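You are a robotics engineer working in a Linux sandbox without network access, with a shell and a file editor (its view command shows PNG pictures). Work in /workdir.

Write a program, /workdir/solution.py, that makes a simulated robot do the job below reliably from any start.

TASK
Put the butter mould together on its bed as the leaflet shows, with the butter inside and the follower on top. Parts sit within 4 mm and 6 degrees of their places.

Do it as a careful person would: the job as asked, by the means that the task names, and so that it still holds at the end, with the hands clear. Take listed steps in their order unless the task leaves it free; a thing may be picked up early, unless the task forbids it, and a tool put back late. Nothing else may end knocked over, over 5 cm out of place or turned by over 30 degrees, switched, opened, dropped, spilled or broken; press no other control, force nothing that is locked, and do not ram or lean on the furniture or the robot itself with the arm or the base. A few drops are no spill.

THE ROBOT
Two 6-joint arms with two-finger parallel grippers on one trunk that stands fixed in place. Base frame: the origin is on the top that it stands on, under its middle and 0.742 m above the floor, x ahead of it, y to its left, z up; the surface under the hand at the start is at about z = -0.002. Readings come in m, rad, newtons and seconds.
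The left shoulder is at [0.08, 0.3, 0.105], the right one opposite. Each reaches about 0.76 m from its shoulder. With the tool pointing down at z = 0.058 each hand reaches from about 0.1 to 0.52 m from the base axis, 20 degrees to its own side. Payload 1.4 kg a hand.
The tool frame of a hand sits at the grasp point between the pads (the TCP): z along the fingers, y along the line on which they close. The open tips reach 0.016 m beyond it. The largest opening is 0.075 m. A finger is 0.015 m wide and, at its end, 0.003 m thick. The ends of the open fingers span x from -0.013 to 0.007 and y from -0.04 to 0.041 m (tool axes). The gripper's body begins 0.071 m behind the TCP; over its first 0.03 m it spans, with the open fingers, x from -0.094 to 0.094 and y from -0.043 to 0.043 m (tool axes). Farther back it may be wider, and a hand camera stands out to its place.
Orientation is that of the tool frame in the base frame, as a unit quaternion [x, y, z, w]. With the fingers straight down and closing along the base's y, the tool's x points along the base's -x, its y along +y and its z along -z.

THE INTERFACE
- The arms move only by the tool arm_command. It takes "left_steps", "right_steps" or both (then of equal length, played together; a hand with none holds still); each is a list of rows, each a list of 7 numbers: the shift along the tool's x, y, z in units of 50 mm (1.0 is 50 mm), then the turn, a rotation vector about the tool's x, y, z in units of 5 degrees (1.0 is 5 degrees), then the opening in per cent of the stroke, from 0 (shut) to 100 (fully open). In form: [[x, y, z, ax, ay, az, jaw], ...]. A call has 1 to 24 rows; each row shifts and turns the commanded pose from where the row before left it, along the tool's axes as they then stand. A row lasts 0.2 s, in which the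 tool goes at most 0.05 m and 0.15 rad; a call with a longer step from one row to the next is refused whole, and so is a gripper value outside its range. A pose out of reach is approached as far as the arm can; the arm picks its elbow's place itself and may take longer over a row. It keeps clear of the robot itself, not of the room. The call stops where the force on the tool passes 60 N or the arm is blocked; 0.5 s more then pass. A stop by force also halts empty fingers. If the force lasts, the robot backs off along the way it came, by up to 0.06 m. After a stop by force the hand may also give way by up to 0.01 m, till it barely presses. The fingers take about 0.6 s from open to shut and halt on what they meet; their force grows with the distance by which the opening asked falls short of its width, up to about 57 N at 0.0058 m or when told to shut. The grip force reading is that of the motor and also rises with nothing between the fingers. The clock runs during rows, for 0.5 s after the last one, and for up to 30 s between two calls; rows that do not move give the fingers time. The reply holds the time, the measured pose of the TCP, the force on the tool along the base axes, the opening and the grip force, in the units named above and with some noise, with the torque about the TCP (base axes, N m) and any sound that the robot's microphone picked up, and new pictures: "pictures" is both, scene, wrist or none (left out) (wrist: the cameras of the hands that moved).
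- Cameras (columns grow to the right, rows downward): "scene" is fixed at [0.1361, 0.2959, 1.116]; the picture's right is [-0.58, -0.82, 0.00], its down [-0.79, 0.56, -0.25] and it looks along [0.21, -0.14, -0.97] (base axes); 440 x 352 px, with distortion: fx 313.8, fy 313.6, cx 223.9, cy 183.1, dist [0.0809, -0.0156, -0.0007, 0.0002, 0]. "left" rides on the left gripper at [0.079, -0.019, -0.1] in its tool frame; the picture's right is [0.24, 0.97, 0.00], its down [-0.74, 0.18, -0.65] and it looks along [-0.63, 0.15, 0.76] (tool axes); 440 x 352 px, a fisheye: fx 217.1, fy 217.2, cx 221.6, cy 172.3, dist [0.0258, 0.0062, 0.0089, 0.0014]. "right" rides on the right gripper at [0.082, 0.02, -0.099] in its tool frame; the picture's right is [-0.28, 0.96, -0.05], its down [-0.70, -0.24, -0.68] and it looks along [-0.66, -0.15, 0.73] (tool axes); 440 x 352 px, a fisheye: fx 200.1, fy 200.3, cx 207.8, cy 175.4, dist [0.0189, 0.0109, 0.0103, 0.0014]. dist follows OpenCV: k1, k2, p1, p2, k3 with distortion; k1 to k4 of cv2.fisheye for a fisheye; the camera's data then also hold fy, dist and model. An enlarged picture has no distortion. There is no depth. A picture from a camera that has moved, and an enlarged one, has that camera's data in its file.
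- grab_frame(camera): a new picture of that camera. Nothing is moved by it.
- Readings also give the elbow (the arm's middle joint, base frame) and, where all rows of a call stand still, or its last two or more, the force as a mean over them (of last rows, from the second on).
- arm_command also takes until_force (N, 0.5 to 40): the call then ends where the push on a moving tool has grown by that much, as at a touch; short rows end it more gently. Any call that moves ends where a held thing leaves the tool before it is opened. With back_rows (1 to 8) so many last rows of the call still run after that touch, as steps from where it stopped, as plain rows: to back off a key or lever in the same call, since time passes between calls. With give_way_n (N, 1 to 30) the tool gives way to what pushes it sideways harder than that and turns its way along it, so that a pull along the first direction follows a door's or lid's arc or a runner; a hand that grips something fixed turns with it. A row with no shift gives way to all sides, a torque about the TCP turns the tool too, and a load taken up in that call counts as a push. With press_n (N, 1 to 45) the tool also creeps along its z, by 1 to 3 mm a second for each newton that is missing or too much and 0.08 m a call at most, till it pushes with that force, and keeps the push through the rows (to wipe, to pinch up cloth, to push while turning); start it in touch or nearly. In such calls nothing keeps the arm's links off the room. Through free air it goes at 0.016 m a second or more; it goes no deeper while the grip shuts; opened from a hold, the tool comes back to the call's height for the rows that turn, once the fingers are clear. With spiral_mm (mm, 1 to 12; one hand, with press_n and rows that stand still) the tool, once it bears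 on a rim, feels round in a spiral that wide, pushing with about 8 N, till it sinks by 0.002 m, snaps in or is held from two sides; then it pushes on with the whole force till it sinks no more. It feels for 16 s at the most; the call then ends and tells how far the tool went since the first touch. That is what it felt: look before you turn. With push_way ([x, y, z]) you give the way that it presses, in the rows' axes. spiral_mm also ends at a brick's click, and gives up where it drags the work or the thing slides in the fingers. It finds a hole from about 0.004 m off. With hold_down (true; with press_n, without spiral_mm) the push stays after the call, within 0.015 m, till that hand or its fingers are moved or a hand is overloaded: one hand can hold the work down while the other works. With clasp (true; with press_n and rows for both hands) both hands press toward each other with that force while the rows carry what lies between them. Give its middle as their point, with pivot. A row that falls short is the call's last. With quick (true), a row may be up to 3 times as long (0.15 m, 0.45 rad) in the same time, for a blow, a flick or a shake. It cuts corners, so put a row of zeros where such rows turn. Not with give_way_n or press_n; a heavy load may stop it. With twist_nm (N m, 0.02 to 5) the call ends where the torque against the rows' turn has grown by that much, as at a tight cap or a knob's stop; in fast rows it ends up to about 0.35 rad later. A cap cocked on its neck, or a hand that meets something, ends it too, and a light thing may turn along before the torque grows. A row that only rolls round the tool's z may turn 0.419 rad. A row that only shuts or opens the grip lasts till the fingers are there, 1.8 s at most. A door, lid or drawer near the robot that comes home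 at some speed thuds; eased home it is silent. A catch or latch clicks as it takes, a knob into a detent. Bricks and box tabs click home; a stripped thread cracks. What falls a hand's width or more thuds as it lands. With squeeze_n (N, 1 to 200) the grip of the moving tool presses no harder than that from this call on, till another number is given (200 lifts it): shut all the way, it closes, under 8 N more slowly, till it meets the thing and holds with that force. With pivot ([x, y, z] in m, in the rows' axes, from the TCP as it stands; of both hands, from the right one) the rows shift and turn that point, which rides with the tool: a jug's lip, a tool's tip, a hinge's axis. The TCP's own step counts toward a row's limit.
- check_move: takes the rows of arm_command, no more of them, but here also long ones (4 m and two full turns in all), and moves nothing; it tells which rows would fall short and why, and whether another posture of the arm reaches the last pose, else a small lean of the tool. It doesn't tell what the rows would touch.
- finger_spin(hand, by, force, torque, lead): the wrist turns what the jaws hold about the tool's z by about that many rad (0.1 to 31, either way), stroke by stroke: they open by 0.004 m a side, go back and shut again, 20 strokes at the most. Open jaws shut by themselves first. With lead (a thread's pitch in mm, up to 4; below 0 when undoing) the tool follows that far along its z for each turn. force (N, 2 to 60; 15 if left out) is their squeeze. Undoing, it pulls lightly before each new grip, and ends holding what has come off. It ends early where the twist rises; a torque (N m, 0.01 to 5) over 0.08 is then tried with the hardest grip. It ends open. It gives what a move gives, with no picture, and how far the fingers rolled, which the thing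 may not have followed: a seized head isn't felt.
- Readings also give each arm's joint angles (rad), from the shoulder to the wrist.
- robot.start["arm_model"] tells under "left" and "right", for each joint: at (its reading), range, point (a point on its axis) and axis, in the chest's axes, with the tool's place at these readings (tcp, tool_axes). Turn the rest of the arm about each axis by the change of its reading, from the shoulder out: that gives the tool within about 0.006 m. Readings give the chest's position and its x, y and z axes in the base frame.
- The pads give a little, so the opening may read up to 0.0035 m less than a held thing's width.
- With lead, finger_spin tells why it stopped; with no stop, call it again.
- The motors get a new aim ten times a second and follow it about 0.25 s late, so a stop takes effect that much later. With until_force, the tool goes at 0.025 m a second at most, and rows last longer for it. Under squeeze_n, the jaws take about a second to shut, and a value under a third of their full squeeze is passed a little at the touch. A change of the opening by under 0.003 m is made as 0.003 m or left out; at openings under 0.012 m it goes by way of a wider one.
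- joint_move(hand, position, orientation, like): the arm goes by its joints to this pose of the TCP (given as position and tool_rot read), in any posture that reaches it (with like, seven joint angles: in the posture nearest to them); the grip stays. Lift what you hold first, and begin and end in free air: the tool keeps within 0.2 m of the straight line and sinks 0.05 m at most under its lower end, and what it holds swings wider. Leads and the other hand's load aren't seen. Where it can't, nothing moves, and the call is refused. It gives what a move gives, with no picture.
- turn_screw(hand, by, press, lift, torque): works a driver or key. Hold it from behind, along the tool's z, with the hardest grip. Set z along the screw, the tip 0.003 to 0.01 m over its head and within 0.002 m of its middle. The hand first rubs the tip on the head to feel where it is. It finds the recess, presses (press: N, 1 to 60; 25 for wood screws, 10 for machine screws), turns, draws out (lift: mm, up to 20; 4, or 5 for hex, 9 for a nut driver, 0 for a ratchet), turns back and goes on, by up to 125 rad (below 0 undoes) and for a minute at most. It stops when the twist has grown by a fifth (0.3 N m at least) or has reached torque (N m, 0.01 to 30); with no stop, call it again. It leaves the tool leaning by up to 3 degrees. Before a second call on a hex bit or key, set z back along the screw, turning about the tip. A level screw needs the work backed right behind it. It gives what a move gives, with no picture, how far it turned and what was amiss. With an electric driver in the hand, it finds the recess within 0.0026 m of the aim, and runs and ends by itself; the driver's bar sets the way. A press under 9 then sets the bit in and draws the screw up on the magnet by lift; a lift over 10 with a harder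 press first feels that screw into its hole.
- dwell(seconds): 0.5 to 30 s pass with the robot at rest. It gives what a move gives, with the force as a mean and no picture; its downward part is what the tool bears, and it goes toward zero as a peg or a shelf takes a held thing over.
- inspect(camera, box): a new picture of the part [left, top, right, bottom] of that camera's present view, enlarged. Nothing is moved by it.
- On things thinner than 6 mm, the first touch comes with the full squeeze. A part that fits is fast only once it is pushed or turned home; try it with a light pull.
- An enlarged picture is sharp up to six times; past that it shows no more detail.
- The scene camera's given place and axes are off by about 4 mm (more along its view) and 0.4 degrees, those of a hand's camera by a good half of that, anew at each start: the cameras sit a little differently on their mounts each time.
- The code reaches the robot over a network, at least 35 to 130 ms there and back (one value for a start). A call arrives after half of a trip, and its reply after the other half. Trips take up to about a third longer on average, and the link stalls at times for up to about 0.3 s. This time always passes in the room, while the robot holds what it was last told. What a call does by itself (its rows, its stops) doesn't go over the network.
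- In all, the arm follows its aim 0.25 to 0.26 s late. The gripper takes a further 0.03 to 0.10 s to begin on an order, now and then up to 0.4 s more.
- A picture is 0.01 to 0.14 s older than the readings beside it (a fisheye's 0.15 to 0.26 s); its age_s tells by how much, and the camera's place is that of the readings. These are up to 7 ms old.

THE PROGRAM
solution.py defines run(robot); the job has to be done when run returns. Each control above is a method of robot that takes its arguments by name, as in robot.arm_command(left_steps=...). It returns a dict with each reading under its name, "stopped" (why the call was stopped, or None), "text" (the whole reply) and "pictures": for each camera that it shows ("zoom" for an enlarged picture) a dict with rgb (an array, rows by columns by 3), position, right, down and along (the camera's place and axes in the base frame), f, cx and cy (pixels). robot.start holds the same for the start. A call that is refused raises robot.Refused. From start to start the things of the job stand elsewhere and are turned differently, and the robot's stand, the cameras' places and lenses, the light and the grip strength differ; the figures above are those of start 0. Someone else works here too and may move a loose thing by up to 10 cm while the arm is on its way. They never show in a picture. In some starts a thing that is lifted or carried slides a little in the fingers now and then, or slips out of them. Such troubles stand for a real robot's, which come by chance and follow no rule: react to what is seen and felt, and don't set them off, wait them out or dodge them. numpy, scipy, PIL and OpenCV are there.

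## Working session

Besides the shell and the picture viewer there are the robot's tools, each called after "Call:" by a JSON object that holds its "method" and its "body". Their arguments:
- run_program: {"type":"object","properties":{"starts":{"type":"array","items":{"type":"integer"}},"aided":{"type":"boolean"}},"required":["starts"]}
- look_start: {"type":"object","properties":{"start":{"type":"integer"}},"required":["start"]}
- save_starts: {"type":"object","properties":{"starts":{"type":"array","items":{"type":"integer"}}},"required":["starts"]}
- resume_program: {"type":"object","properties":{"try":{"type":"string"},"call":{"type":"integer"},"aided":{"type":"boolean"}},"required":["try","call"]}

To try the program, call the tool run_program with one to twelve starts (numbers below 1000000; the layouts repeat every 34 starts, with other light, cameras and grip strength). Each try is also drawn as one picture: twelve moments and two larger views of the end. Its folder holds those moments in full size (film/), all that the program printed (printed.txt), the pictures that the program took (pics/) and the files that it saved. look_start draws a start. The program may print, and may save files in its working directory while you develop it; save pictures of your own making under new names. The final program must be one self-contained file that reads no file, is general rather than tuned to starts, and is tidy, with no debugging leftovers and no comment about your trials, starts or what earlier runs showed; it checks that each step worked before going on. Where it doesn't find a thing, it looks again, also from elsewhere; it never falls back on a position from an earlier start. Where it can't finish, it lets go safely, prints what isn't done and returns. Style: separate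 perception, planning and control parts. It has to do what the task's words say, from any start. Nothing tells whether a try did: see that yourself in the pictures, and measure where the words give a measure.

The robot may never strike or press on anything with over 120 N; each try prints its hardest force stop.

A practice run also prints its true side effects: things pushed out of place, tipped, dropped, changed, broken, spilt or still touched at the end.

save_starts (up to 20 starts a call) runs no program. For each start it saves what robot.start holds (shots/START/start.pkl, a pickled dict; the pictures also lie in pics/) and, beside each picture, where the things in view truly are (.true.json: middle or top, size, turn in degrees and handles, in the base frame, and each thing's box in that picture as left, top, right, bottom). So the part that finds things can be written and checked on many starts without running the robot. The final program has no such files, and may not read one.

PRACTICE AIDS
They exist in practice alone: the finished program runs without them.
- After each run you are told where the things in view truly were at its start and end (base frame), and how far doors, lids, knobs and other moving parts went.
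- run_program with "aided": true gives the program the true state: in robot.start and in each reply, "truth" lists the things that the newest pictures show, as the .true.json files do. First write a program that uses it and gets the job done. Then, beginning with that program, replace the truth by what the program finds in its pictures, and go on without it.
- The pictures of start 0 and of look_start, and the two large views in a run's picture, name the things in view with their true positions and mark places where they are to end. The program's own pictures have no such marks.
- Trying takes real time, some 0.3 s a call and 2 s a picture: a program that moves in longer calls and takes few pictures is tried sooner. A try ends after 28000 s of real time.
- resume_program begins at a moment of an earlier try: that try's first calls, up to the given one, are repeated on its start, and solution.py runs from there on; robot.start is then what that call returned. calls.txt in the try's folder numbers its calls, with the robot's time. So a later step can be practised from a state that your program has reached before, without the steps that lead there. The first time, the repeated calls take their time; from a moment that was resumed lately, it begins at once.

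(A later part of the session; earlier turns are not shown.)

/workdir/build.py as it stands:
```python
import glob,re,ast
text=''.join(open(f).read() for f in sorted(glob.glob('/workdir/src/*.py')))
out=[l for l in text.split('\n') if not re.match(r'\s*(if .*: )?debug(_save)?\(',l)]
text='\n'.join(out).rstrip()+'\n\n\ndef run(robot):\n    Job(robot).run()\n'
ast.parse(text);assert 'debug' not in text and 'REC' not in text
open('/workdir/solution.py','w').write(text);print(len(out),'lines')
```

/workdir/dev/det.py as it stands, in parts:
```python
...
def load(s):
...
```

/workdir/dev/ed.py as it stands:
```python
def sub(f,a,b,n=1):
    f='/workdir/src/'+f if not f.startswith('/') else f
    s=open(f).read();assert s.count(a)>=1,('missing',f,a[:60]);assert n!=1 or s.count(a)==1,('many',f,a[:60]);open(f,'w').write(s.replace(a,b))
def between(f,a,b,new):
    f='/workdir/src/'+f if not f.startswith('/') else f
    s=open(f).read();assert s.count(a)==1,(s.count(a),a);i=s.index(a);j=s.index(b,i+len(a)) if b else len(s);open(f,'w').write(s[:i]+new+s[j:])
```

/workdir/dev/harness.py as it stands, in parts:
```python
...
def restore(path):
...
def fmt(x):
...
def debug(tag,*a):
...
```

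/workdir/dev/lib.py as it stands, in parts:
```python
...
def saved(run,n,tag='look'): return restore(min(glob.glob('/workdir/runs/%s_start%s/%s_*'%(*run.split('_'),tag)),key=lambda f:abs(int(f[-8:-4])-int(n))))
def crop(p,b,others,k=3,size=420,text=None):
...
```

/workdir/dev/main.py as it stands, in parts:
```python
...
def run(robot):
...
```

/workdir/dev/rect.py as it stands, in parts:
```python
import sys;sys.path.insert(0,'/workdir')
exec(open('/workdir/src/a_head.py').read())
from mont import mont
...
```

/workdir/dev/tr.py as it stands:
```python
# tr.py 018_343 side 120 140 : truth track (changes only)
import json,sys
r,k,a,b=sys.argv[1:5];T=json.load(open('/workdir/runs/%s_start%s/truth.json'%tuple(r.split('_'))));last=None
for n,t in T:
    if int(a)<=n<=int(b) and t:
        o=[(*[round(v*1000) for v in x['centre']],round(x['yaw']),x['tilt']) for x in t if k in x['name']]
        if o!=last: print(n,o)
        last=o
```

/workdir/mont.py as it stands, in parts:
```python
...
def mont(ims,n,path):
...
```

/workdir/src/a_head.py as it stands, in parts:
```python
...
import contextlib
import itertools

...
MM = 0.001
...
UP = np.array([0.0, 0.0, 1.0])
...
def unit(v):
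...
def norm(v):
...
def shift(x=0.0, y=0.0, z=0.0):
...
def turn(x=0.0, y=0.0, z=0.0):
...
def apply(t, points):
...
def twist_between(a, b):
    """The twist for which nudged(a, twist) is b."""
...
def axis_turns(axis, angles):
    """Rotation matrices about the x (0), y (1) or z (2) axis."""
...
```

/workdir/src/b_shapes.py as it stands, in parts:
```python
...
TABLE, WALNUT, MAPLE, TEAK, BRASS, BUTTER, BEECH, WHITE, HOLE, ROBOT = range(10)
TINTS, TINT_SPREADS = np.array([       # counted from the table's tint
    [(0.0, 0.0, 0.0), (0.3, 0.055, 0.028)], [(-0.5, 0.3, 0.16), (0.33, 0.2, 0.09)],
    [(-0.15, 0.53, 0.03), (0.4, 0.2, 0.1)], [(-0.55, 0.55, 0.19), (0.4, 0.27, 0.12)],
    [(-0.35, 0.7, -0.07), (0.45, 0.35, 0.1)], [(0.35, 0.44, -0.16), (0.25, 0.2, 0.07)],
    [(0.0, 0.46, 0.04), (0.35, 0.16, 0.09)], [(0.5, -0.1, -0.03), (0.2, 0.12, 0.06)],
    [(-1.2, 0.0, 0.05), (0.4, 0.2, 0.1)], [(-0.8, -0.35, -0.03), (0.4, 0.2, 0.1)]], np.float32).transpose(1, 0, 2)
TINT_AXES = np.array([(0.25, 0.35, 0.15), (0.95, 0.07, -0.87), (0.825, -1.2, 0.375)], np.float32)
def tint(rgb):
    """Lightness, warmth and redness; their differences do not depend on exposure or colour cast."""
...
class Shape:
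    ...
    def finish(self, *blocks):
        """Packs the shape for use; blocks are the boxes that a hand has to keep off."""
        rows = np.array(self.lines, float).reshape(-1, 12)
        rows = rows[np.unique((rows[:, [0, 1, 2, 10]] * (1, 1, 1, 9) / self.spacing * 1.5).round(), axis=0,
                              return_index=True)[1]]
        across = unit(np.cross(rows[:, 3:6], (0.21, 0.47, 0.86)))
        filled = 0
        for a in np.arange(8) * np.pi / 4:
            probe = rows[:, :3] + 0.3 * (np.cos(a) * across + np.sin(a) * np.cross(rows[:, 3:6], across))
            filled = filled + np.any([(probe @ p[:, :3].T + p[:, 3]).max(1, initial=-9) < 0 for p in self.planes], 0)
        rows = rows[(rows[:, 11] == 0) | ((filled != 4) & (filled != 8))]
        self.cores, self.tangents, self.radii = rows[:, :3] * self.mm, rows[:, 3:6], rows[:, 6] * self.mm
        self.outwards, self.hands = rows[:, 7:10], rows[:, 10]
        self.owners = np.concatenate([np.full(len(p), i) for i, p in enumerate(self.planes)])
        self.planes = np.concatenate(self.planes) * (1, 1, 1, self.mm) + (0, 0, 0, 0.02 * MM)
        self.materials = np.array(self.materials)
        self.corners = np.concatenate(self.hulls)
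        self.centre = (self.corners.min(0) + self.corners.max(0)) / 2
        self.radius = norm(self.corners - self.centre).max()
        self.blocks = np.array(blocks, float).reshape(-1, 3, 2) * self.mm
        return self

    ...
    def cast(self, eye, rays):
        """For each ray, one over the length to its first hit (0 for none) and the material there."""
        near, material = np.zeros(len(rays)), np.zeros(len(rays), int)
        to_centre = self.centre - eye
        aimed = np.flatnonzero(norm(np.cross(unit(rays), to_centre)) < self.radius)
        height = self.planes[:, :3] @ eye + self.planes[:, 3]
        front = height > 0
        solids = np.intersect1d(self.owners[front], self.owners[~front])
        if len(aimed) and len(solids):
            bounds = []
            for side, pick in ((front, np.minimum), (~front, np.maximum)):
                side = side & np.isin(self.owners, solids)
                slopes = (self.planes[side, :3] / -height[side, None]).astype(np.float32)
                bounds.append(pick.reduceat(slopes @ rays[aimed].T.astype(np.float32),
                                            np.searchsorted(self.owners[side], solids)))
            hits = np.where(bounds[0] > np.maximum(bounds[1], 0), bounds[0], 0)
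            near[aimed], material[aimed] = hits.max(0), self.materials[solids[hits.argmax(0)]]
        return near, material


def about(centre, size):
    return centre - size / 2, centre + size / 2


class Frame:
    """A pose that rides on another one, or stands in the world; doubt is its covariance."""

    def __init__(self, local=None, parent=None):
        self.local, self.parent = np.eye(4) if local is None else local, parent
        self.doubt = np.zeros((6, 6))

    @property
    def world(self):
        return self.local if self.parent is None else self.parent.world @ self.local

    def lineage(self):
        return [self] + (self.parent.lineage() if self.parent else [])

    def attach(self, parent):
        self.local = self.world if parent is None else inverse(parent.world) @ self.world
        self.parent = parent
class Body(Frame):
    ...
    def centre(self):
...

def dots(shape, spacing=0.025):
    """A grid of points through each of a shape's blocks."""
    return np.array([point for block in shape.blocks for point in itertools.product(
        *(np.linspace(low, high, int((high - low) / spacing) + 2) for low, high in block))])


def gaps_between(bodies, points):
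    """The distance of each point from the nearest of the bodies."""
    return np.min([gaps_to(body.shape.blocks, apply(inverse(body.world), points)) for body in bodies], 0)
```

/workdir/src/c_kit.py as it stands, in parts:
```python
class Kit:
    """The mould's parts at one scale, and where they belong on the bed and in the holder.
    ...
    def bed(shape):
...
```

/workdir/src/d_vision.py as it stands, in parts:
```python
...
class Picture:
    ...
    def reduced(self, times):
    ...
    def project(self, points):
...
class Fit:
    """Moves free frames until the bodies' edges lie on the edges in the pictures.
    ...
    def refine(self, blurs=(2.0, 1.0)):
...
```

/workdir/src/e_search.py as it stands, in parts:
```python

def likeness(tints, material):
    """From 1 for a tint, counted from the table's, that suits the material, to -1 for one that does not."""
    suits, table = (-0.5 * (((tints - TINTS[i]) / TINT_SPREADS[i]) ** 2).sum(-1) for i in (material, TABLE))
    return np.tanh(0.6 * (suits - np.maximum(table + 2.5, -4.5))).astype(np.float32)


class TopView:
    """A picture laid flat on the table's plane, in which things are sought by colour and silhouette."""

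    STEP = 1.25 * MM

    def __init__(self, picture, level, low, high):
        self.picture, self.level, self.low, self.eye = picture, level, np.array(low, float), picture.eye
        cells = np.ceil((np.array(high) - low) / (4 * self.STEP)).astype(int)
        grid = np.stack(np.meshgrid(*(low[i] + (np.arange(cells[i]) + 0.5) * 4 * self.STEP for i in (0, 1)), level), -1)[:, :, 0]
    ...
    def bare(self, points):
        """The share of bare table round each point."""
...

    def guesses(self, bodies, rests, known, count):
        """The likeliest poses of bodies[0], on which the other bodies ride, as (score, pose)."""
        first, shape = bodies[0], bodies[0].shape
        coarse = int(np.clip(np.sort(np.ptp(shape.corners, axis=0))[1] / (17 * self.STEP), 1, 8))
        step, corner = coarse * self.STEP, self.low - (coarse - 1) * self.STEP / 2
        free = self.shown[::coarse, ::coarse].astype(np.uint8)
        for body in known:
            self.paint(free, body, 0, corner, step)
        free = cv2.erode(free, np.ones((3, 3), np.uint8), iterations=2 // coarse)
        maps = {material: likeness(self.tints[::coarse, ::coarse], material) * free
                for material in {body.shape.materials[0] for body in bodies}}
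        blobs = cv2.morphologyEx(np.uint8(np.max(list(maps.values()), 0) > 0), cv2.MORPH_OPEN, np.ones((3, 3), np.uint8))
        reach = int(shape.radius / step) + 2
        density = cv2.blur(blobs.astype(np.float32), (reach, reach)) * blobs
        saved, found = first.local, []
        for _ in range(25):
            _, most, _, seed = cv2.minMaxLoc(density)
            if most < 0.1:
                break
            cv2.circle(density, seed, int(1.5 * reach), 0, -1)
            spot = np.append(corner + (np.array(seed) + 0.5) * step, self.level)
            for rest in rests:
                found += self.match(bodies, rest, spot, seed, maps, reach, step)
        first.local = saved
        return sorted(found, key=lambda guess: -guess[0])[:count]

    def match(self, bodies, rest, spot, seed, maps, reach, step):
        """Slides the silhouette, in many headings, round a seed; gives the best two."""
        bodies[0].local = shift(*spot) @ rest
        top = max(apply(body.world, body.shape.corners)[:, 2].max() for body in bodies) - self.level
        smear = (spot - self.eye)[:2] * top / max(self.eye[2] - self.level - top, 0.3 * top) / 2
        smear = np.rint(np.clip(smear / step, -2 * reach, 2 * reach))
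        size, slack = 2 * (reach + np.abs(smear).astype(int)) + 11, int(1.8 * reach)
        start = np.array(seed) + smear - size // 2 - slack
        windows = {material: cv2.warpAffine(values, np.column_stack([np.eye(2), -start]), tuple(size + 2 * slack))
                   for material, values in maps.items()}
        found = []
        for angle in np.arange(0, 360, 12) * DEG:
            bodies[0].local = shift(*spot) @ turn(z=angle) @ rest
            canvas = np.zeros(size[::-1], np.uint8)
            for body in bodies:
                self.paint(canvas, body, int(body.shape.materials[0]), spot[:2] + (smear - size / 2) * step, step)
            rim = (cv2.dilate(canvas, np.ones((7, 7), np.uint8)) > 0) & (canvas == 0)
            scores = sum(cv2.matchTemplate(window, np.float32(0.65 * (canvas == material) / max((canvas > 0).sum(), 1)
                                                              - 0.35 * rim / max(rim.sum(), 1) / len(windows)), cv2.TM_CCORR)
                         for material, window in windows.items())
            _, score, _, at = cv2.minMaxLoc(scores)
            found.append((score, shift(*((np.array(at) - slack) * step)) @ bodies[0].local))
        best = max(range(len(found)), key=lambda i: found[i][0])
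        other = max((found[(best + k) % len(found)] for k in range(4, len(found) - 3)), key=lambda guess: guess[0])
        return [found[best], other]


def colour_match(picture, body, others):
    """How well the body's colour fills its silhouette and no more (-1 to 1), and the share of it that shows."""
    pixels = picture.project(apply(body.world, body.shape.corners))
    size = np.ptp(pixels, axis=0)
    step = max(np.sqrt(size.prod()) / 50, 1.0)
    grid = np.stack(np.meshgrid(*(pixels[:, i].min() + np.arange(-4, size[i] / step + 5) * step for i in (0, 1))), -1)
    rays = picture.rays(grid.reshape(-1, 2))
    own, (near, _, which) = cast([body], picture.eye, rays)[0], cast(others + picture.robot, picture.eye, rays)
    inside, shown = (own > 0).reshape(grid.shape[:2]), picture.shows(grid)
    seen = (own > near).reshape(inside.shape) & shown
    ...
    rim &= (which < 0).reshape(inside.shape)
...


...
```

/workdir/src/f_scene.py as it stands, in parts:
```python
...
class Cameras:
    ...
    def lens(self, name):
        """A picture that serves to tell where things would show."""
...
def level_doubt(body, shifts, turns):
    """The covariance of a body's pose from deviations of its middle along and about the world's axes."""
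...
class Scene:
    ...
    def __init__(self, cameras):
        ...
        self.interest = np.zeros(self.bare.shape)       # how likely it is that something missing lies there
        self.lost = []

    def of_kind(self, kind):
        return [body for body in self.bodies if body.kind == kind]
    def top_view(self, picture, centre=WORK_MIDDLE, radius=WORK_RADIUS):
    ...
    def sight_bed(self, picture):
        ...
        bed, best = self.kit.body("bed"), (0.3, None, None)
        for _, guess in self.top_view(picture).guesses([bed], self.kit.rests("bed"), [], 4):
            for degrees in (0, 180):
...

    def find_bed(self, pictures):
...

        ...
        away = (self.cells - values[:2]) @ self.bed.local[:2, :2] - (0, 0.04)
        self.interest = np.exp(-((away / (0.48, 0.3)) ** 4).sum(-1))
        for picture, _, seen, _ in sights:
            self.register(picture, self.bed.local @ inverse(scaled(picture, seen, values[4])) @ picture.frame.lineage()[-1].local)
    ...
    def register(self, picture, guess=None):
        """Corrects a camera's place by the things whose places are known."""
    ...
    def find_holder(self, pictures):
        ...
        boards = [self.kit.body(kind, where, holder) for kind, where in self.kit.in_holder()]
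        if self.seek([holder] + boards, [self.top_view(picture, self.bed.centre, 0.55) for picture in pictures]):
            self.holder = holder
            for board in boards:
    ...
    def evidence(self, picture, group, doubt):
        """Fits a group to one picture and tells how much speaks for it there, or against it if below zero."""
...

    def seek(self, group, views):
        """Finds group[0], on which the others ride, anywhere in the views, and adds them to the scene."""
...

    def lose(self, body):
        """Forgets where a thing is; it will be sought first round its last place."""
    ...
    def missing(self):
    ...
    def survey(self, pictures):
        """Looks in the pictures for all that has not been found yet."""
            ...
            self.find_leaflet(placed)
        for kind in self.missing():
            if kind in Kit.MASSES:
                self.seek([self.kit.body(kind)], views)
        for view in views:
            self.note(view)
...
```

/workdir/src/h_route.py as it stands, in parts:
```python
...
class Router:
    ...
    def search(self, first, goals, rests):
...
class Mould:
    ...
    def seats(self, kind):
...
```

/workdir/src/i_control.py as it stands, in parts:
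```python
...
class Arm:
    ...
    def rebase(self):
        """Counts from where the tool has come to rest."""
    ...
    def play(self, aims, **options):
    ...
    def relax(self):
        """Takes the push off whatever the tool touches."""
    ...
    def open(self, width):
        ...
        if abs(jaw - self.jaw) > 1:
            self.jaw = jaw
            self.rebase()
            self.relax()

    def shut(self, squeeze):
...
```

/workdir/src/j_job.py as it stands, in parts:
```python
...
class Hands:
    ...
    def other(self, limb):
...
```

```bash
cd /workdir && cat dev/det.py
python - <<'E'
exec(open('/workdir/dev/ed.py').read())
sub('i_control.py','''            self.jaw = jaw
            self.rebase()
            self.relax()
''','''            self.jaw = jaw
            self.play([self.aim])
''')
between('e_search.py','def likeness(','class TopView:','''def likeness(tints, material, ground=None):
    """From 1 for a tint, counted from the table's, that suits the material, to -1 for one that does not.

    ground tells how well each tint suits what would be seen otherwise; by default that is the table.
    """
    if ground is None:
        ground = 2.5 - 0.5 * norm(tints / TINT_SPREADS[TABLE]) ** 2
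    if material == BRASS:       # it cannot have too little blue
        tints = tints - np.maximum(tints[..., 1:2] - 0.9, 0) * TINT_AXES[:, 2] / TINT_AXES[1, 2]
    suits = -0.5 * norm((tints - TINTS[material]) / TINT_SPREADS[material]) ** 2
    return np.tanh(0.6 * (suits - np.maximum(ground, -4.5))).astype(np.float32)


''')
sub('e_search.py','def colour_match(','''class Clues:
    """Coarse maps of a picture: how near the known things are, the edges in each direction, and stray colours."""

    TIMES, DIRECTIONS = 3, 12

    def __init__(self, picture, bodies):
        self.picture, self.lens, self.colours = picture, picture.reduced(self.TIMES), {}
        size, block = tuple(self.lens.size), np.ones((self.TIMES, self.TIMES), np.uint8)
        grid = np.stack(np.meshgrid(*(np.arange(0.5, n, 2) for n in size)), -1)
        near, material, which = (cv2.resize(np.float32(values).reshape(grid.shape[:2]), size, interpolation=cv2.INTER_NEAREST)
                                 for values in cast(bodies + picture.robot, picture.eye, self.lens.rays(grid.reshape(-1, 2))))
        blind = cv2.dilate(near * (material == ROBOT), np.ones((5, 5), np.uint8))
        self.near = np.where(self.lens.valid, np.maximum(near, blind), np.inf)
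        self.tints = tint(picture.smooth) - np.float32(picture.table)
        self.ground = 2.5 - 0.5 * norm(self.tints / TINT_SPREADS[TABLE]) ** 2
        for i, body in enumerate(bodies):
            own = np.kron(cv2.dilate(np.uint8(which == i), np.ones((5, 5), np.uint8)), block) > 0
            if own.any():
                unlike = norm((self.tints[own] - np.median(self.tints[own], 0)) / TINT_SPREADS[body.shape.materials[0]])
                self.ground[own] = np.maximum(self.ground[own], 0.0 if body.kind == "leaflet" else -0.5 * unlike ** 2)
        level = cv2.blur(picture.smooth, (9, 9)) + 10
        dx, dy = ((cv2.Sobel(picture.smooth, -1, *way) / 8 / level) @ TINT_AXES.T for way in ((1, 0), (0, 1)))
        xx, xy, yy = (cv2.resize((a * b).sum(2), size, interpolation=cv2.INTER_AREA) for a, b in ((dx, dx), (dx, dy), (dy, dy)))
        strength, angle = np.hypot(xx - yy, 2 * xy) ** 0.5, np.arctan2(2 * xy, xx - yy) / 2
        merit = np.clip(strength - 0.008, 0, None) / (strength + 0.025)
        edges = np.array([cv2.GaussianBlur(cv2.dilate(merit * np.sin(angle - k * np.pi / self.DIRECTIONS) ** 16, block), (0, 0), 0.8)
                          for k in range(self.DIRECTIONS)])
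        self.edges = edges - np.array([cv2.blur(layer, (15, 15)) for layer in edges]) / 2

    def colour(self, material):
        if material not in self.colours:
            like = likeness(self.tints, material, self.ground)
            self.colours[material] = cv2.resize(np.maximum(like, like / 2), tuple(self.lens.size), interpolation=cv2.INTER_AREA)
        return self.colours[material]

    def find(self, points):
        """The points' pixels, the same as indices to the maps, and whether they are in sight."""
        pixels = self.lens.project(points)
        at = tuple(np.clip(np.rint(pixels[..., i]), 0, self.lens.size[i] - 1).astype(int) for i in (1, 0))
        return pixels, at, (norm(points - self.lens.eye) - 5 * MM) * self.near[at] < 1

    def scores(self, shape, poses):
        """How much of the picture a shape would account for at each of many poses."""
        ways, sizes, points = shape.aspects()
        aspect = (np.einsum("nj,nji->ni", self.lens.eye - poses[:, :3, 3], poses[:, :3, :3]) @ ways.T).argmax(1)
        pixels, (rows, columns), seen = self.find(points[aspect] @ poses[:, None, :3, :3].swapaxes(2, 3) + poses[:, None, None, :3, 3])
        along = pixels[:, 2] - pixels[:, 1]
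        direction = np.rint(np.arctan2(along[..., 1], along[..., 0]) / np.pi * self.DIRECTIONS).astype(int) % self.DIRECTIONS
        fill = self.colour(shape.materials[0])[rows[:, 0], columns[:, 0]] * seen[:, 0]
        outline = (self.edges[direction, rows[:, 1], columns[:, 1]] - 0.08) * seen[:, 1]
        return fill.mean(1) * sizes[aspect] + 2.5 * outline.mean(1) * sizes[aspect] ** 0.5


class Relief:
    """The heights of the table and of all that is known to be on it."""

    STEP, LOW, CELLS = 2.5 * MM, np.array([-0.3, -0.9]), (560, 720)

    def __init__(self, bodies, level):
        self.heights = np.full(self.CELLS, level, np.float32)
        for body in bodies:
            points = apply(body.world, dots(body.shape, 1.5 * self.STEP, 1))
            np.maximum.at(self.heights, self.cells(points), points[:, 2])
        self.heights = ndimage.minimum_filter(ndimage.maximum_filter(self.heights, 3), 5)

    def cells(self, points):
        return tuple(np.clip((points[..., i] - self.LOW[i]) / self.STEP, 0, self.CELLS[i] - 1).astype(int) for i in (0, 1))

    def under(self, points):
        return self.heights[self.cells(points)]

    def hover(self, points, poses):
        """How far each pose could sink till one of its points touches."""
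        placed = points @ poses[:, :3, :3].swapaxes(1, 2) + poses[:, None, :3, 3]
        return (placed[..., 2] - self.under(placed)).min(1)

    def settle(self, shape, poses, random):
        """Lets the poses sink onto what is under them, and tip where that is uneven."""
        points = dots(shape)
        poses[:, 2, 3] -= self.hover(points, poses)
        high = np.flatnonzero((points @ poses[:, 2, :3].T + poses[:, 2, 3]).min(0) > self.heights[0, 0] + 2 * MM)
        for width in np.geomspace(0.2, 0.04, 14):
            tipped = jiggled(poses[high], shape.centre, random, 0, (width, width, 0))
            tipped[:, 2, 3] -= self.hover(points, tipped)
            lower = (tipped - poses[high])[:, 2] @ (*shape.centre, 1) < 0
            poses[high[lower]] = tipped[lower]
        return poses


def jiggled(poses, centre, random, shifts, turns):
    """The poses shifted, and turned about one of their points, by chance amounts along the world's axes."""
    out = poses.copy()
    out[:, :3, :3] = Rotation.from_rotvec(random.normal(size=(len(poses) + 1, 3)) * turns).as_matrix()[1:] @ poses[:, :3, :3]
    out[:, :3, 3] += (poses - out)[:, :3, :3] @ centre + random.normal(size=(len(poses), 3)) * shifts
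    return out


def dragnet(shape, rests, clues, relief, places, random, count=8):
    """Breeds poses of a shape, resting anyhow near any of the places, that suit all the pictures at once."""
    places = np.column_stack([places, relief.under(places) + random.uniform(0.2, 1, len(places)) * np.ptp(shape.corners, axis=0).min()])
    colour = sum(clue.colour(shape.materials[0])[at] * seen for clue in clues for _, at, seen in [clue.find(places)])
    weights = np.clip(colour, 0, 1.5) ** 2 + 1e-6
    patch = np.unique(np.floor(places[:, :2] / 0.1) @ (1, 100), return_inverse=True)[1]
    weights /= np.sqrt(np.bincount(patch, weights)[patch] + 5)
    seeds = places[np.append(random.choice(len(places), 9000, p=weights / weights.sum()), np.arange(5000))]
    poses, points = np.array(rests)[random.integers(len(rests), size=len(seeds))], dots(shape)
    poses[:, :3] = axis_turns(2, random.uniform(0, 2 * np.pi, len(seeds))) @ poses[:, :3]
    poses[:, :3, 3] = seeds - np.einsum("nij,nj->ni", poses[:, :3, :3], random.choice(points, (len(seeds), 3)).mean(1))
    fresh, poses, scores = relief.settle(shape, poses, random), poses[:0], np.zeros(0)
    for width, kept in zip(np.geomspace(1, 0.2, 12), np.geomspace(300, count, 12).round().astype(int)):
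        afloat = np.maximum(np.abs(relief.hover(points, fresh)) / MM - 3, 0) * 0.06
        poses, scores = np.vstack([poses, fresh]), np.append(scores, sum(clue.scores(shape, fresh) for clue in clues) - afloat)
        order = np.argsort(-scores)[:2500]
        spans = np.einsum("nij,j,nkj->nik", poses[order, :3, :3], points.std(0), poses[order, :3, :3]).reshape(-1, 9)
        marks = np.hstack([poses[order, :3] @ (*shape.centre, 1), poses[order, :3] @ (*shape.corners.mean(0), 1), spans])
        free, best = np.ones(len(order), bool), []
        while free.any() and len(best) < kept:
            best.append(order[free.argmax()])
            free &= norm(marks - marks[free.argmax()]) > 0.012
        poses, scores, litter = poses[best], scores[best], 1500 // kept + 5
        reach = width * random.random((litter * len(poses), 1))
        fresh = jiggled(np.repeat(poses, litter, 0), shape.centre, random, reach * (0.008, 0.008, 0.003),
                        reach * (0.6, 0.6, 1) * 0.012 / shape.radius)
    return list(zip(scores, poses))


def colour_match(''')
sub('b_shapes.py','''        self.blocks = np.array(blocks, float).reshape(-1, 3, 2) * self.mm
''','''        self.blocks = np.array(blocks, float).reshape(-1, 3, 2) * self.mm
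''')
sub('b_shapes.py','''        return near, material

''','''        return near, material

    @functools.cache
    def aspects(self, ways=200, count=32):
        """Directions all round, the size seen from each, and points: in the silhouette, on edges, and on along those."""
        up, angles = np.linspace(-1, 1, 2 * ways + 1)[1::2], np.arange(ways) * 2.39996
        ways = np.column_stack([np.sqrt(1 - up ** 2) * np.cos(angles), np.sqrt(1 - up ** 2) * np.sin(angles), up])
        disc = np.sqrt(np.linspace(0, 1, 900)) * np.exp(2.39996j * np.arange(900)) * self.radius
        sizes, points = [], []
        for way in ways:
            eye, across = self.centre + 0.5 * way, unit(np.cross(way, UP))
            rays = self.centre + np.outer(disc.real, across) + np.outer(disc.imag, np.cross(way, across)) - eye
            near = self.cast(eye, rays)[0]
            fill = eye + rays[near > 0] / near[near > 0, None]
            edges, tangents = self.edges(eye)
            lengths = np.cumsum(norm(np.cross(tangents, way)) * (self.cast(eye, edges - eye)[0] < 1.002))
            shares = (np.arange(count) + 0.5) / count
            some = np.searchsorted(lengths, shares * lengths[-1])
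            sizes.append(len(fill))
            points.append([fill[(shares * len(fill)).astype(int)], edges[some], edges[some] + 0.5 * MM * tangents[some]])
        return ways, np.array(sizes) / max(sizes), np.array(points)

''')
between('b_shapes.py','def dots(','def gaps_between','''def dots(shape, spacing=0.025, upward=None):
    """A grid of points through each of a shape's blocks; it may have another spacing upward."""
    return np.concatenate([np.stack(np.meshgrid(*(np.linspace(low, high, int((high - low) / step) + 2) for (low, high), step
                                                  in zip(block, (spacing, spacing, upward or spacing)))), -1).reshape(-1, 3)
                           for block in shape.blocks])


''')
sub('e_search.py','dots(body.shape, 1.5 * self.STEP, 1)','dots(body.shape, 1.5 * self.STEP, 1 if abs(body.world[2, 2]) > 0.95 else None)')
sub('a_head.py','import itertools','import functools\nimport itertools')
between('f_scene.py','    def seek(self','    def lose(','''    def weigh(self, group, guesses, pictures):
        """Tries poses of group[0], on which the others ride, and adds them to the scene if one is borne out.

        Each guess comes with the pictures to which it is fitted first.
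        """
        body, best, tried = group[0], (0.1, None, None), []
        tilt = dict(holder=1, pin=8).get(body.kind, 4)
        for guess, sources in guesses:
            body.local = guess
            doubt = level_doubt(body, (5, 5, tilt / 2), (tilt, tilt, 7))
            support, count = Fit(sources, group, self.bodies, {body: doubt}).search().refine().support()
            where, worth = body.local, 0
            if support < 0.15 or any(norm(twist_between(old, where) * (20, 20, 20, 1, 1, 1)) < 0.05 for old in tried):
                continue
            tried.append(where)
            for picture in pictures:
                worth += max(self.evidence(picture, group, doubt / len(sources)), -0.3)
                body.local = where
            debug("seek", body.kind, support, count, worth, body.centre / MM)
            if worth > 0.1 and worth + support > best[0]:
                best = worth + support, where, doubt
        if best[1] is None:
            return False
        debug("found", body.kind, best[0])
        body.local, body.doubt = best[1], best[2] / 2
        self.bodies += group
        return True

    def seek(self, kind, clues):
        """Looks all over for one thing, and most of all round the place where one like it was lost."""
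        body, random = self.kit.body(kind), self.random
        before = [old for old in self.lost if old.kind == kind]
        cells = random.choice(self.cells.reshape(-1, 2), 100000, p=(self.region / self.region.sum()).ravel())
        places = np.vstack([old.centre[:2] + random.normal(size=(8000, 2)) * 0.055 for old in before[-1:]] + [cells])
        relief = Relief([other for other in self.marks()] + self.cameras.stand[:3], self.level)
        rests = self.kit.rests(kind, bool(before))
        found = dragnet(body.shape, rests[:1] * 2 + rests, clues, relief, places + random.uniform(-0.005, 0.005, places.shape), random)
        debug("net", kind, *["%.2f" % score + fmt(apply(where, body.shape.centre) / MM) for score, where in found[:4]])
        guesses = [where for score, where in found if score > max(0.5 * found[0][0], 0.25)]
        if before:
            known = [old.local for old in before] + [self.bed.local @ seat for seat in self.kit.seats().get(kind, [])]
            guesses += [where for where in known if all(norm(apply(where, body.shape.centre) - other.centre) > 0.01 for other in self.bodies)]
        pictures = [clue.picture for clue in clues]
        if self.weigh([body], [(guess, pictures) for guess in guesses], pictures) and before:
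            self.lost.remove(min(before, key=lambda old: norm(old.centre - body.centre)))

''')
sub('f_scene.py','''        if self.seek([holder] + boards, [self.top_view(picture, self.bed.centre, 0.55) for picture in pictures]):
''','''        guesses = [(*guess, [picture]) for picture in pictures
                   for guess in self.top_view(picture, self.bed.centre, 0.55).guesses([holder] + boards, self.bodies, 8)]
        if self.weigh([holder] + boards, [guess[1:] for guess in guesses if guess[0] > 0.3], pictures):
''')
sub('f_scene.py','.guesses([bed], self.kit.rests("bed"), [], 4)','.guesses([bed], [], 4)')
sub('f_scene.py','''        for kind in self.missing():
            if kind in Kit.MASSES:
                self.seek([self.kit.body(kind)], views)
''','''        clues = []
        for kind in self.missing():
            if kind in Kit.MASSES and placed:
                clues, count = clues or [Clues(picture, self.bodies) for picture in placed], len(self.bodies)
                self.seek(kind, clues)
                for clue, body in itertools.product(clues, self.bodies[count:]):
                    clue.discount(body)
''')
sub('f_scene.py','''        self.interest = np.exp(-((away / (0.48, 0.3)) ** 4).sum(-1))
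''','''        self.interest, self.region = (np.exp(-((away / size) ** 4).sum(-1)) for size in ((0.48, 0.3), (0.55, 0.36)))
''')
sub('f_scene.py','''        self.lost = []

''','''        self.region = np.zeros(self.bare.shape)         # the same before any look
        self.lost, self.random = [], np.random.default_rng(0)

''')
sub('f_scene.py','[other for other in self.marks()] + self','self.marks() + self')
sub('e_search.py','def guesses(self, bodies, rests, known, count):','def guesses(self, bodies, known, count):')
sub('e_search.py','''            for rest in rests:
                found += self.match(bodies, rest, spot, seed, maps, reach, step)
''','''            found += self.match(bodies, spot, seed, maps, reach, step)
''')
sub('e_search.py','def match(self, bodies, rest, spot,','def match(self, bodies, spot,')
sub('e_search.py','shift(*spot) @ rest','shift(*spot)')
sub('e_search.py','shift(*spot) @ turn(z=angle) @ rest','shift(*spot) @ turn(z=angle)')
between('e_search.py','        grid = np.stack(np.meshgrid(*(np.arange(0.5, n, 2) for n in size)), -1)','        level = cv2.blur(picture.smooth','''        self.rays = self.lens.rays(np.stack(np.meshgrid(*(np.arange(0.5, n, 2) for n in size)), -1))
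        self.near = np.where(self.lens.valid, cv2.dilate(self.nearness(picture.robot), block, iterations=2), 999)
        self.tints = tint(picture.smooth) - np.float32(picture.table)
        self.ground = 2.5 - 0.5 * norm(self.tints / TINT_SPREADS[TABLE]) ** 2
        for body in bodies:
            self.discount(body)
''')
sub('e_search.py','''    def colour(self, material):''','''    def nearness(self, bodies):
        near = cast(bodies, self.lens.eye, self.rays.reshape(-1, 3))[0].reshape(self.rays.shape[:2])
        return cv2.resize(np.float32(near), tuple(self.lens.size), interpolation=cv2.INTER_NEAREST)

    def discount(self, body):
        """Takes note of a thing that hides others and whose own colour is no clue."""
        near = self.nearness([body])
        own = cv2.dilate(np.uint8(near > self.near), np.ones((5, 5), np.uint8))
        own = cv2.resize(own, tuple(self.picture.size), interpolation=cv2.INTER_NEAREST) > 0
        self.near, self.colours = np.maximum(self.near, near), {}
        if own.any():
            unlike = norm((self.tints[own] - np.median(self.tints[own], 0)) / TINT_SPREADS[body.shape.materials[0]])
            self.ground[own] = np.maximum(self.ground[own], 0.0 if body.kind == "leaflet" else -0.5 * unlike ** 2)

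    def colour(self, material):''')
E
cat > dev/det2.py <<'E'
# det2.py run[:n] ... : re-runs a saved survey, compares with truth
exec(open('/workdir/dev/lib.py').read())
NAMES={'long mould side':'side','short mould end':'end','tie bar':'bar','brass pin':'pin','butter pat':'butter','knobbed follower':'follower','pin holder':'block'}
ims=[]
for a in sys.argv[1:]:
    r,_,n=a.partition(':');d='runs/%s_start%s/'%tuple(r.split('_'))
    f=min(glob.glob(d+'survey_*'),key=lambda f:abs(int(f[-8:-4])-int(n or 0)));n=int(f[-8:-4]);S,P=restore(f)
    S.random=np.random.default_rng(int(os.environ.get('SEED',0)))
    if S.bed: S.region=np.exp(-((((S.cells-S.bed.local[:2,3])@S.bed.local[:2,:2]-(0,.04))/(.55,.36))**4).sum(-1))
    old=list(S.bodies);t=time.time();S.survey(P);t=time.time()-t
    T=[x for m,tt in json.load(open(d+'truth.json')) if n-25<=m<=n and tt for x in tt];o=[]
    for b in S.bodies:
        if b not in old and b.kind in Kit.MASSES and (old or b.kind in S.LOOSE):
            e=min([norm(np.array(x['centre'])-b.centre) for x in T if NAMES.get(x['name'])==b.kind],default=-1);o.append('%s %.0f'%(b.kind[:3],e*1000))
            if old or e>0.012: ims+=[crop(p,b,S.bodies,2,300,a) for p in P[:3]]
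    print(a,'%.0fs'%t,*o,'MISSING' if S.missing() else '',*S.missing(),flush=True)
if ims: mont(ims,6,'/tmp/a.png')
E
export OMP_NUM_THREADS=1 OPENBLAS_NUM_THREADS=1; V="net found" python dev/det2.py 018_347 018_342:208 018_346:466 2>&1 | cut -c1-170
```

```text
exec(open('/workdir/dev/lib.py').read())
class Fake: pass
def load(s):
    log,st,fing=pickle.load(open(f'/workdir/runs/010_start{s}/log.pkl','rb'));V=[]
    r=Fake();r.start=st;limbs={h:Limb(h,st) for h in HANDS};cams=Cameras(r,limbs)
    for f in fing:
        limbs[f['cam']].stance=Stance(limbs[f['cam']],f['read'],.075);r.inspect=lambda **k:{'pictures':{'zoom':f['pic']}};cams.measure_mount(f['cam'])
    for l in log:
        for h in HANDS: limbs[h].stance=Stance(limbs[h],l['reads'][h],.075)
        V.append(Picture(dict(l['pic'],rgb=cv2.imdecode(l['pic']['rgb'],1)),cams.frame(l['cam']),cams.solids(l['cam'])))
    cams.robot=None;truth={}
    for T in [st.get('truth')]+[l['pic']['truth'] for l in log]:
        for t in T or []: truth[t['name'],tuple(t['centre'])]=t
    return Scene(cams),V,list(truth.values())
NAMES={'long mould side':'side','short mould end':'end','tie bar':'bar','brass pin':'pin','butter pat':'butter','knobbed follower':'follower','pin holder':'block','board holder':'holder','butter mould leaflet':'leaflet'}
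if __name__=='__main__':
  ims=[]
  for s in map(int,sys.argv[2:]):
    S,V,truth=load(s);t=time.time();S.survey(V[:3]);m=S.missing()
    if m: S.survey(V)
    print(s,'%.0fs'%(time.time()-t),m,S.missing(),'scale %.3f'%S.kit.scale,[round(t['size'][0]/.21,3) for t in truth if t['name']=='long mould side'][:1],'lev %.1f'%(S.level/MM),end=' ')
    for t in truth:
        B=S.of_kind(NAMES.get(t['name']))
        if B and B[0].kind not in('side','end'): print(B[0].kind[:3],'%.0f'%min(norm(b.centre-t['centre'])/MM for b in B),end=' ')
    print();p=V[int(sys.argv[1])]
    ims.append(cv2.resize(draw(p,S.bodies,[],1),None,fx=.7,fy=.7,interpolation=cv2.INTER_AREA))
  mont(ims,2,'/tmp/a.png')
found holder 1.84
found leaflet [1.24] 1.05
Traceback (most recent call last):
  File "/workdir/dev/det2.py", line 10, in <module>
    old=list(S.bodies);t=time.time();S.survey(P);t=time.time()-t
                                     ~~~~~~~~^^^
  File "/workdir/src/f_scene.py", line 412, in survey
    self.seek(kind, clues)
    ~~~~~~~~~^^^^^^^^^^^^^
  File "/workdir/src/f_scene.py", line 357, in seek
    found = dragnet(body.shape, rests[:1] * 2 + rests, clues, relief, places + random.uniform(-0.005, 0.005, places.shape), random)
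  File "/workdir/src/e_search.py", line 234, in dragnet
    fresh = jiggled(np.repeat(poses, litter, 0), shape.centre, random, reach * (0.008, 0.008, 0.003),
  File "/workdir/src/e_search.py", line 205, in jiggled
    out[:, :3, :3] = Rotation.from_rotvec(random.normal(size=(len(poses) + 1, 3)) * turns).as_matrix()[1:] @ poses[:, :3, :3]
                                          ~~~~~~~~~~~~~~~~~~~~~~~~~~~~~~~~~~~~~~~~^~~~~~~
ValueError: operands could not be broadcast together with shapes (2011,3) (2010,3) 
```

```bash
cd /workdir && python - <<'E'
exec(open('/workdir/dev/ed.py').read())
sub('e_search.py','random.normal(size=(len(poses) + 1, 3)) * turns).as_matrix()[1:]','random.normal(size=(len(poses), 3)) * turns).as_matrix()')
sub('e_search.py','for width in np.geomspace(0.2, 0.04, 14):','for width in np.geomspace(0.2, 0.04, 14) if len(high) else ():')
E
export OMP_NUM_THREADS=1 OPENBLAS_NUM_THREADS=1; V="net found" python dev/det2.py 018_347 018_342:208 018_346:466 2>&1 | sed 's/\.[0-9][0-9]\([] ]\)/\1/g' | cut -c1-170
```

```text
found holder 1.84
found leaflet [1] 1.05
net butter 5.18[363 289 22] 4.80[366 294 14] 4.51[366 280 24] 4.39[360 298 19]
found butter 1.87
net follower 5.76[181 224 20] 5.49[181 228 12] 5.33[182 219 31] 5.09[178 218 25]
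found follower 1.78
net block 6.75[196 -212 8] 5.94[195 -205 12] 5.90[195 -213 -0] 5.50[197 -210 17]
found block 2.82
net bar 7.30[153 2 9] 6.63[155 3 18] 6.52[153 1 -0] 6.47[153 2 21]
found bar 2.34
net bar 3.52[494 76 24] 3.39[497 77 32] 3.33[489 75 34] 3.27[267 5 26]
found bar 1.24
net pin 5.54[512 -214 0] 4.91[508 -210 4] 4.85[506 -212 9] 4.74[502 -205 11]
net pin 5.34[511 -215 -1] 4.93[509 -214 5] 4.92[505 -211 8] 4.92[505 -208 10]
018_347 38s but 5 fol 5 blo 4 bar 9 bar 112 MISSING pin pin
net side 4.51[446 107 30] 4.04[439 111 34] 3.85[448 112 33] 3.83[455 108 29]
found side 2.55
net pin 2.78[490 -506 12] 2.76[497 -509 6] 2.75[490 -517 5] 2.73[158 -454 9]
018_342:208 9s sid 7 MISSING pin
net end 6.00[157 57 1] 5.36[157 59 8] 4.76[161 52 6] 4.50[161 59 15]
found end 2.08
net pin 5.10[116 122 2] 4.66[115 126 9] 3.34[818 -35 6] 3.29[122 116 1]
018_346:466 7s end 5 MISSING pin
```

View /tmp/a.png

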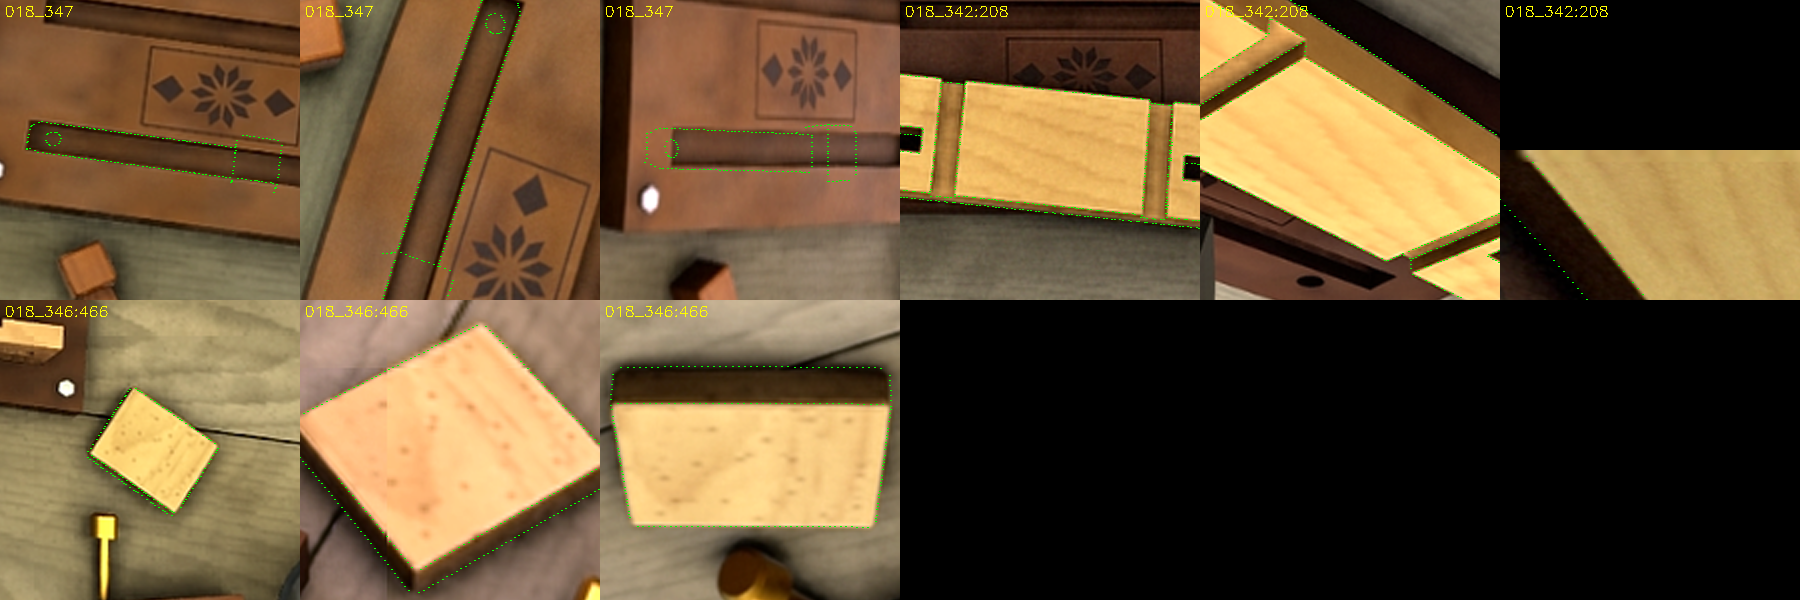

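```bash
cd /workdir && export OMP_NUM_THREADS=1 OPENBLAS_NUM_THREADS=1; cat > /tmp/t.py <<'E'
exec(open('/workdir/dev/lib.py').read())
ims=[]
for r,n in (('018_347',103),('018_342',101),('018_346',100),('018_348',116)):
    S,P=saved(r,n,'survey');[S.register(p) for p in P];S.random=np.random.default_rng(0)
    S.region=np.exp(-((((S.cells-S.bed.local[:2,3])@S.bed.local[:2,:2]-(0,.04))/(.55,.36))**4).sum(-1))
    V=[S.top_view(p,S.bed.centre,0.55) for p in P];C=[Clues(p,S.bodies) for p in P]
    def weigh(group,guesses,pictures):
        b=group[0];b.local=guesses[0][0];d=level_doubt(b,(5,5,4),(8,8,7));print(r,Fit(P,[b],S.bodies,{b:d}).search().refine().support());w=b.local
        for p in P:
            VERB[:]=['ev'];S.evidence(p,[b],d/3);VERB[:]=['net']
            ims.append(crop(p,b,S.bodies,2,300));b.local=w
    S.weigh=weigh;S.seek('pin',C)
mont(ims,6,'/tmp/a.png')
E
python /tmp/t.py | cut -c1-100
```

```text
018_347 (np.float32(0.4533155), 204)
ev 0.58 61 0.81 0.98
ev 0.00 0 0.00 0.00
ev 0.42 136 0.80 0.50
net pin 4.19[608.78 -431.55 9.04] 4.18[611.89 -437.49 2.56] 4.13[608.59 -434.64 5.56] 4.00[610.38 -4
018_342 (np.float32(0.18234701), 230)
ev 0.22 47 0.33 1.00
ev 0.17 54 0.35 0.99
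ev 0.18 131 0.31 1.00
net pin 3.65[115.34 122.01 2.00] 3.17[585.09 -367.40 2.11] 3.12[656.48 -268.66 1.80] 3.12[590.55 -35
018_346 (np.float32(0.31007734), 163)
ev 0.08 48 0.74 1.00
ev 0.43 114 0.57 1.00
ev 0.00 0 0.00 0.00
net pin 3.89[773.91 -23.21 -0.79] 3.87[761.98 -30.60 4.21] 3.84[894.07 -33.89 6.67] 3.83[761.62 -21.
018_348 (np.float32(0.17621072), 143)
ev 0.21 29 0.37 0.99
ev 0.19 54 0.26 1.00
ev 0.20 74 0.21 1.00
```

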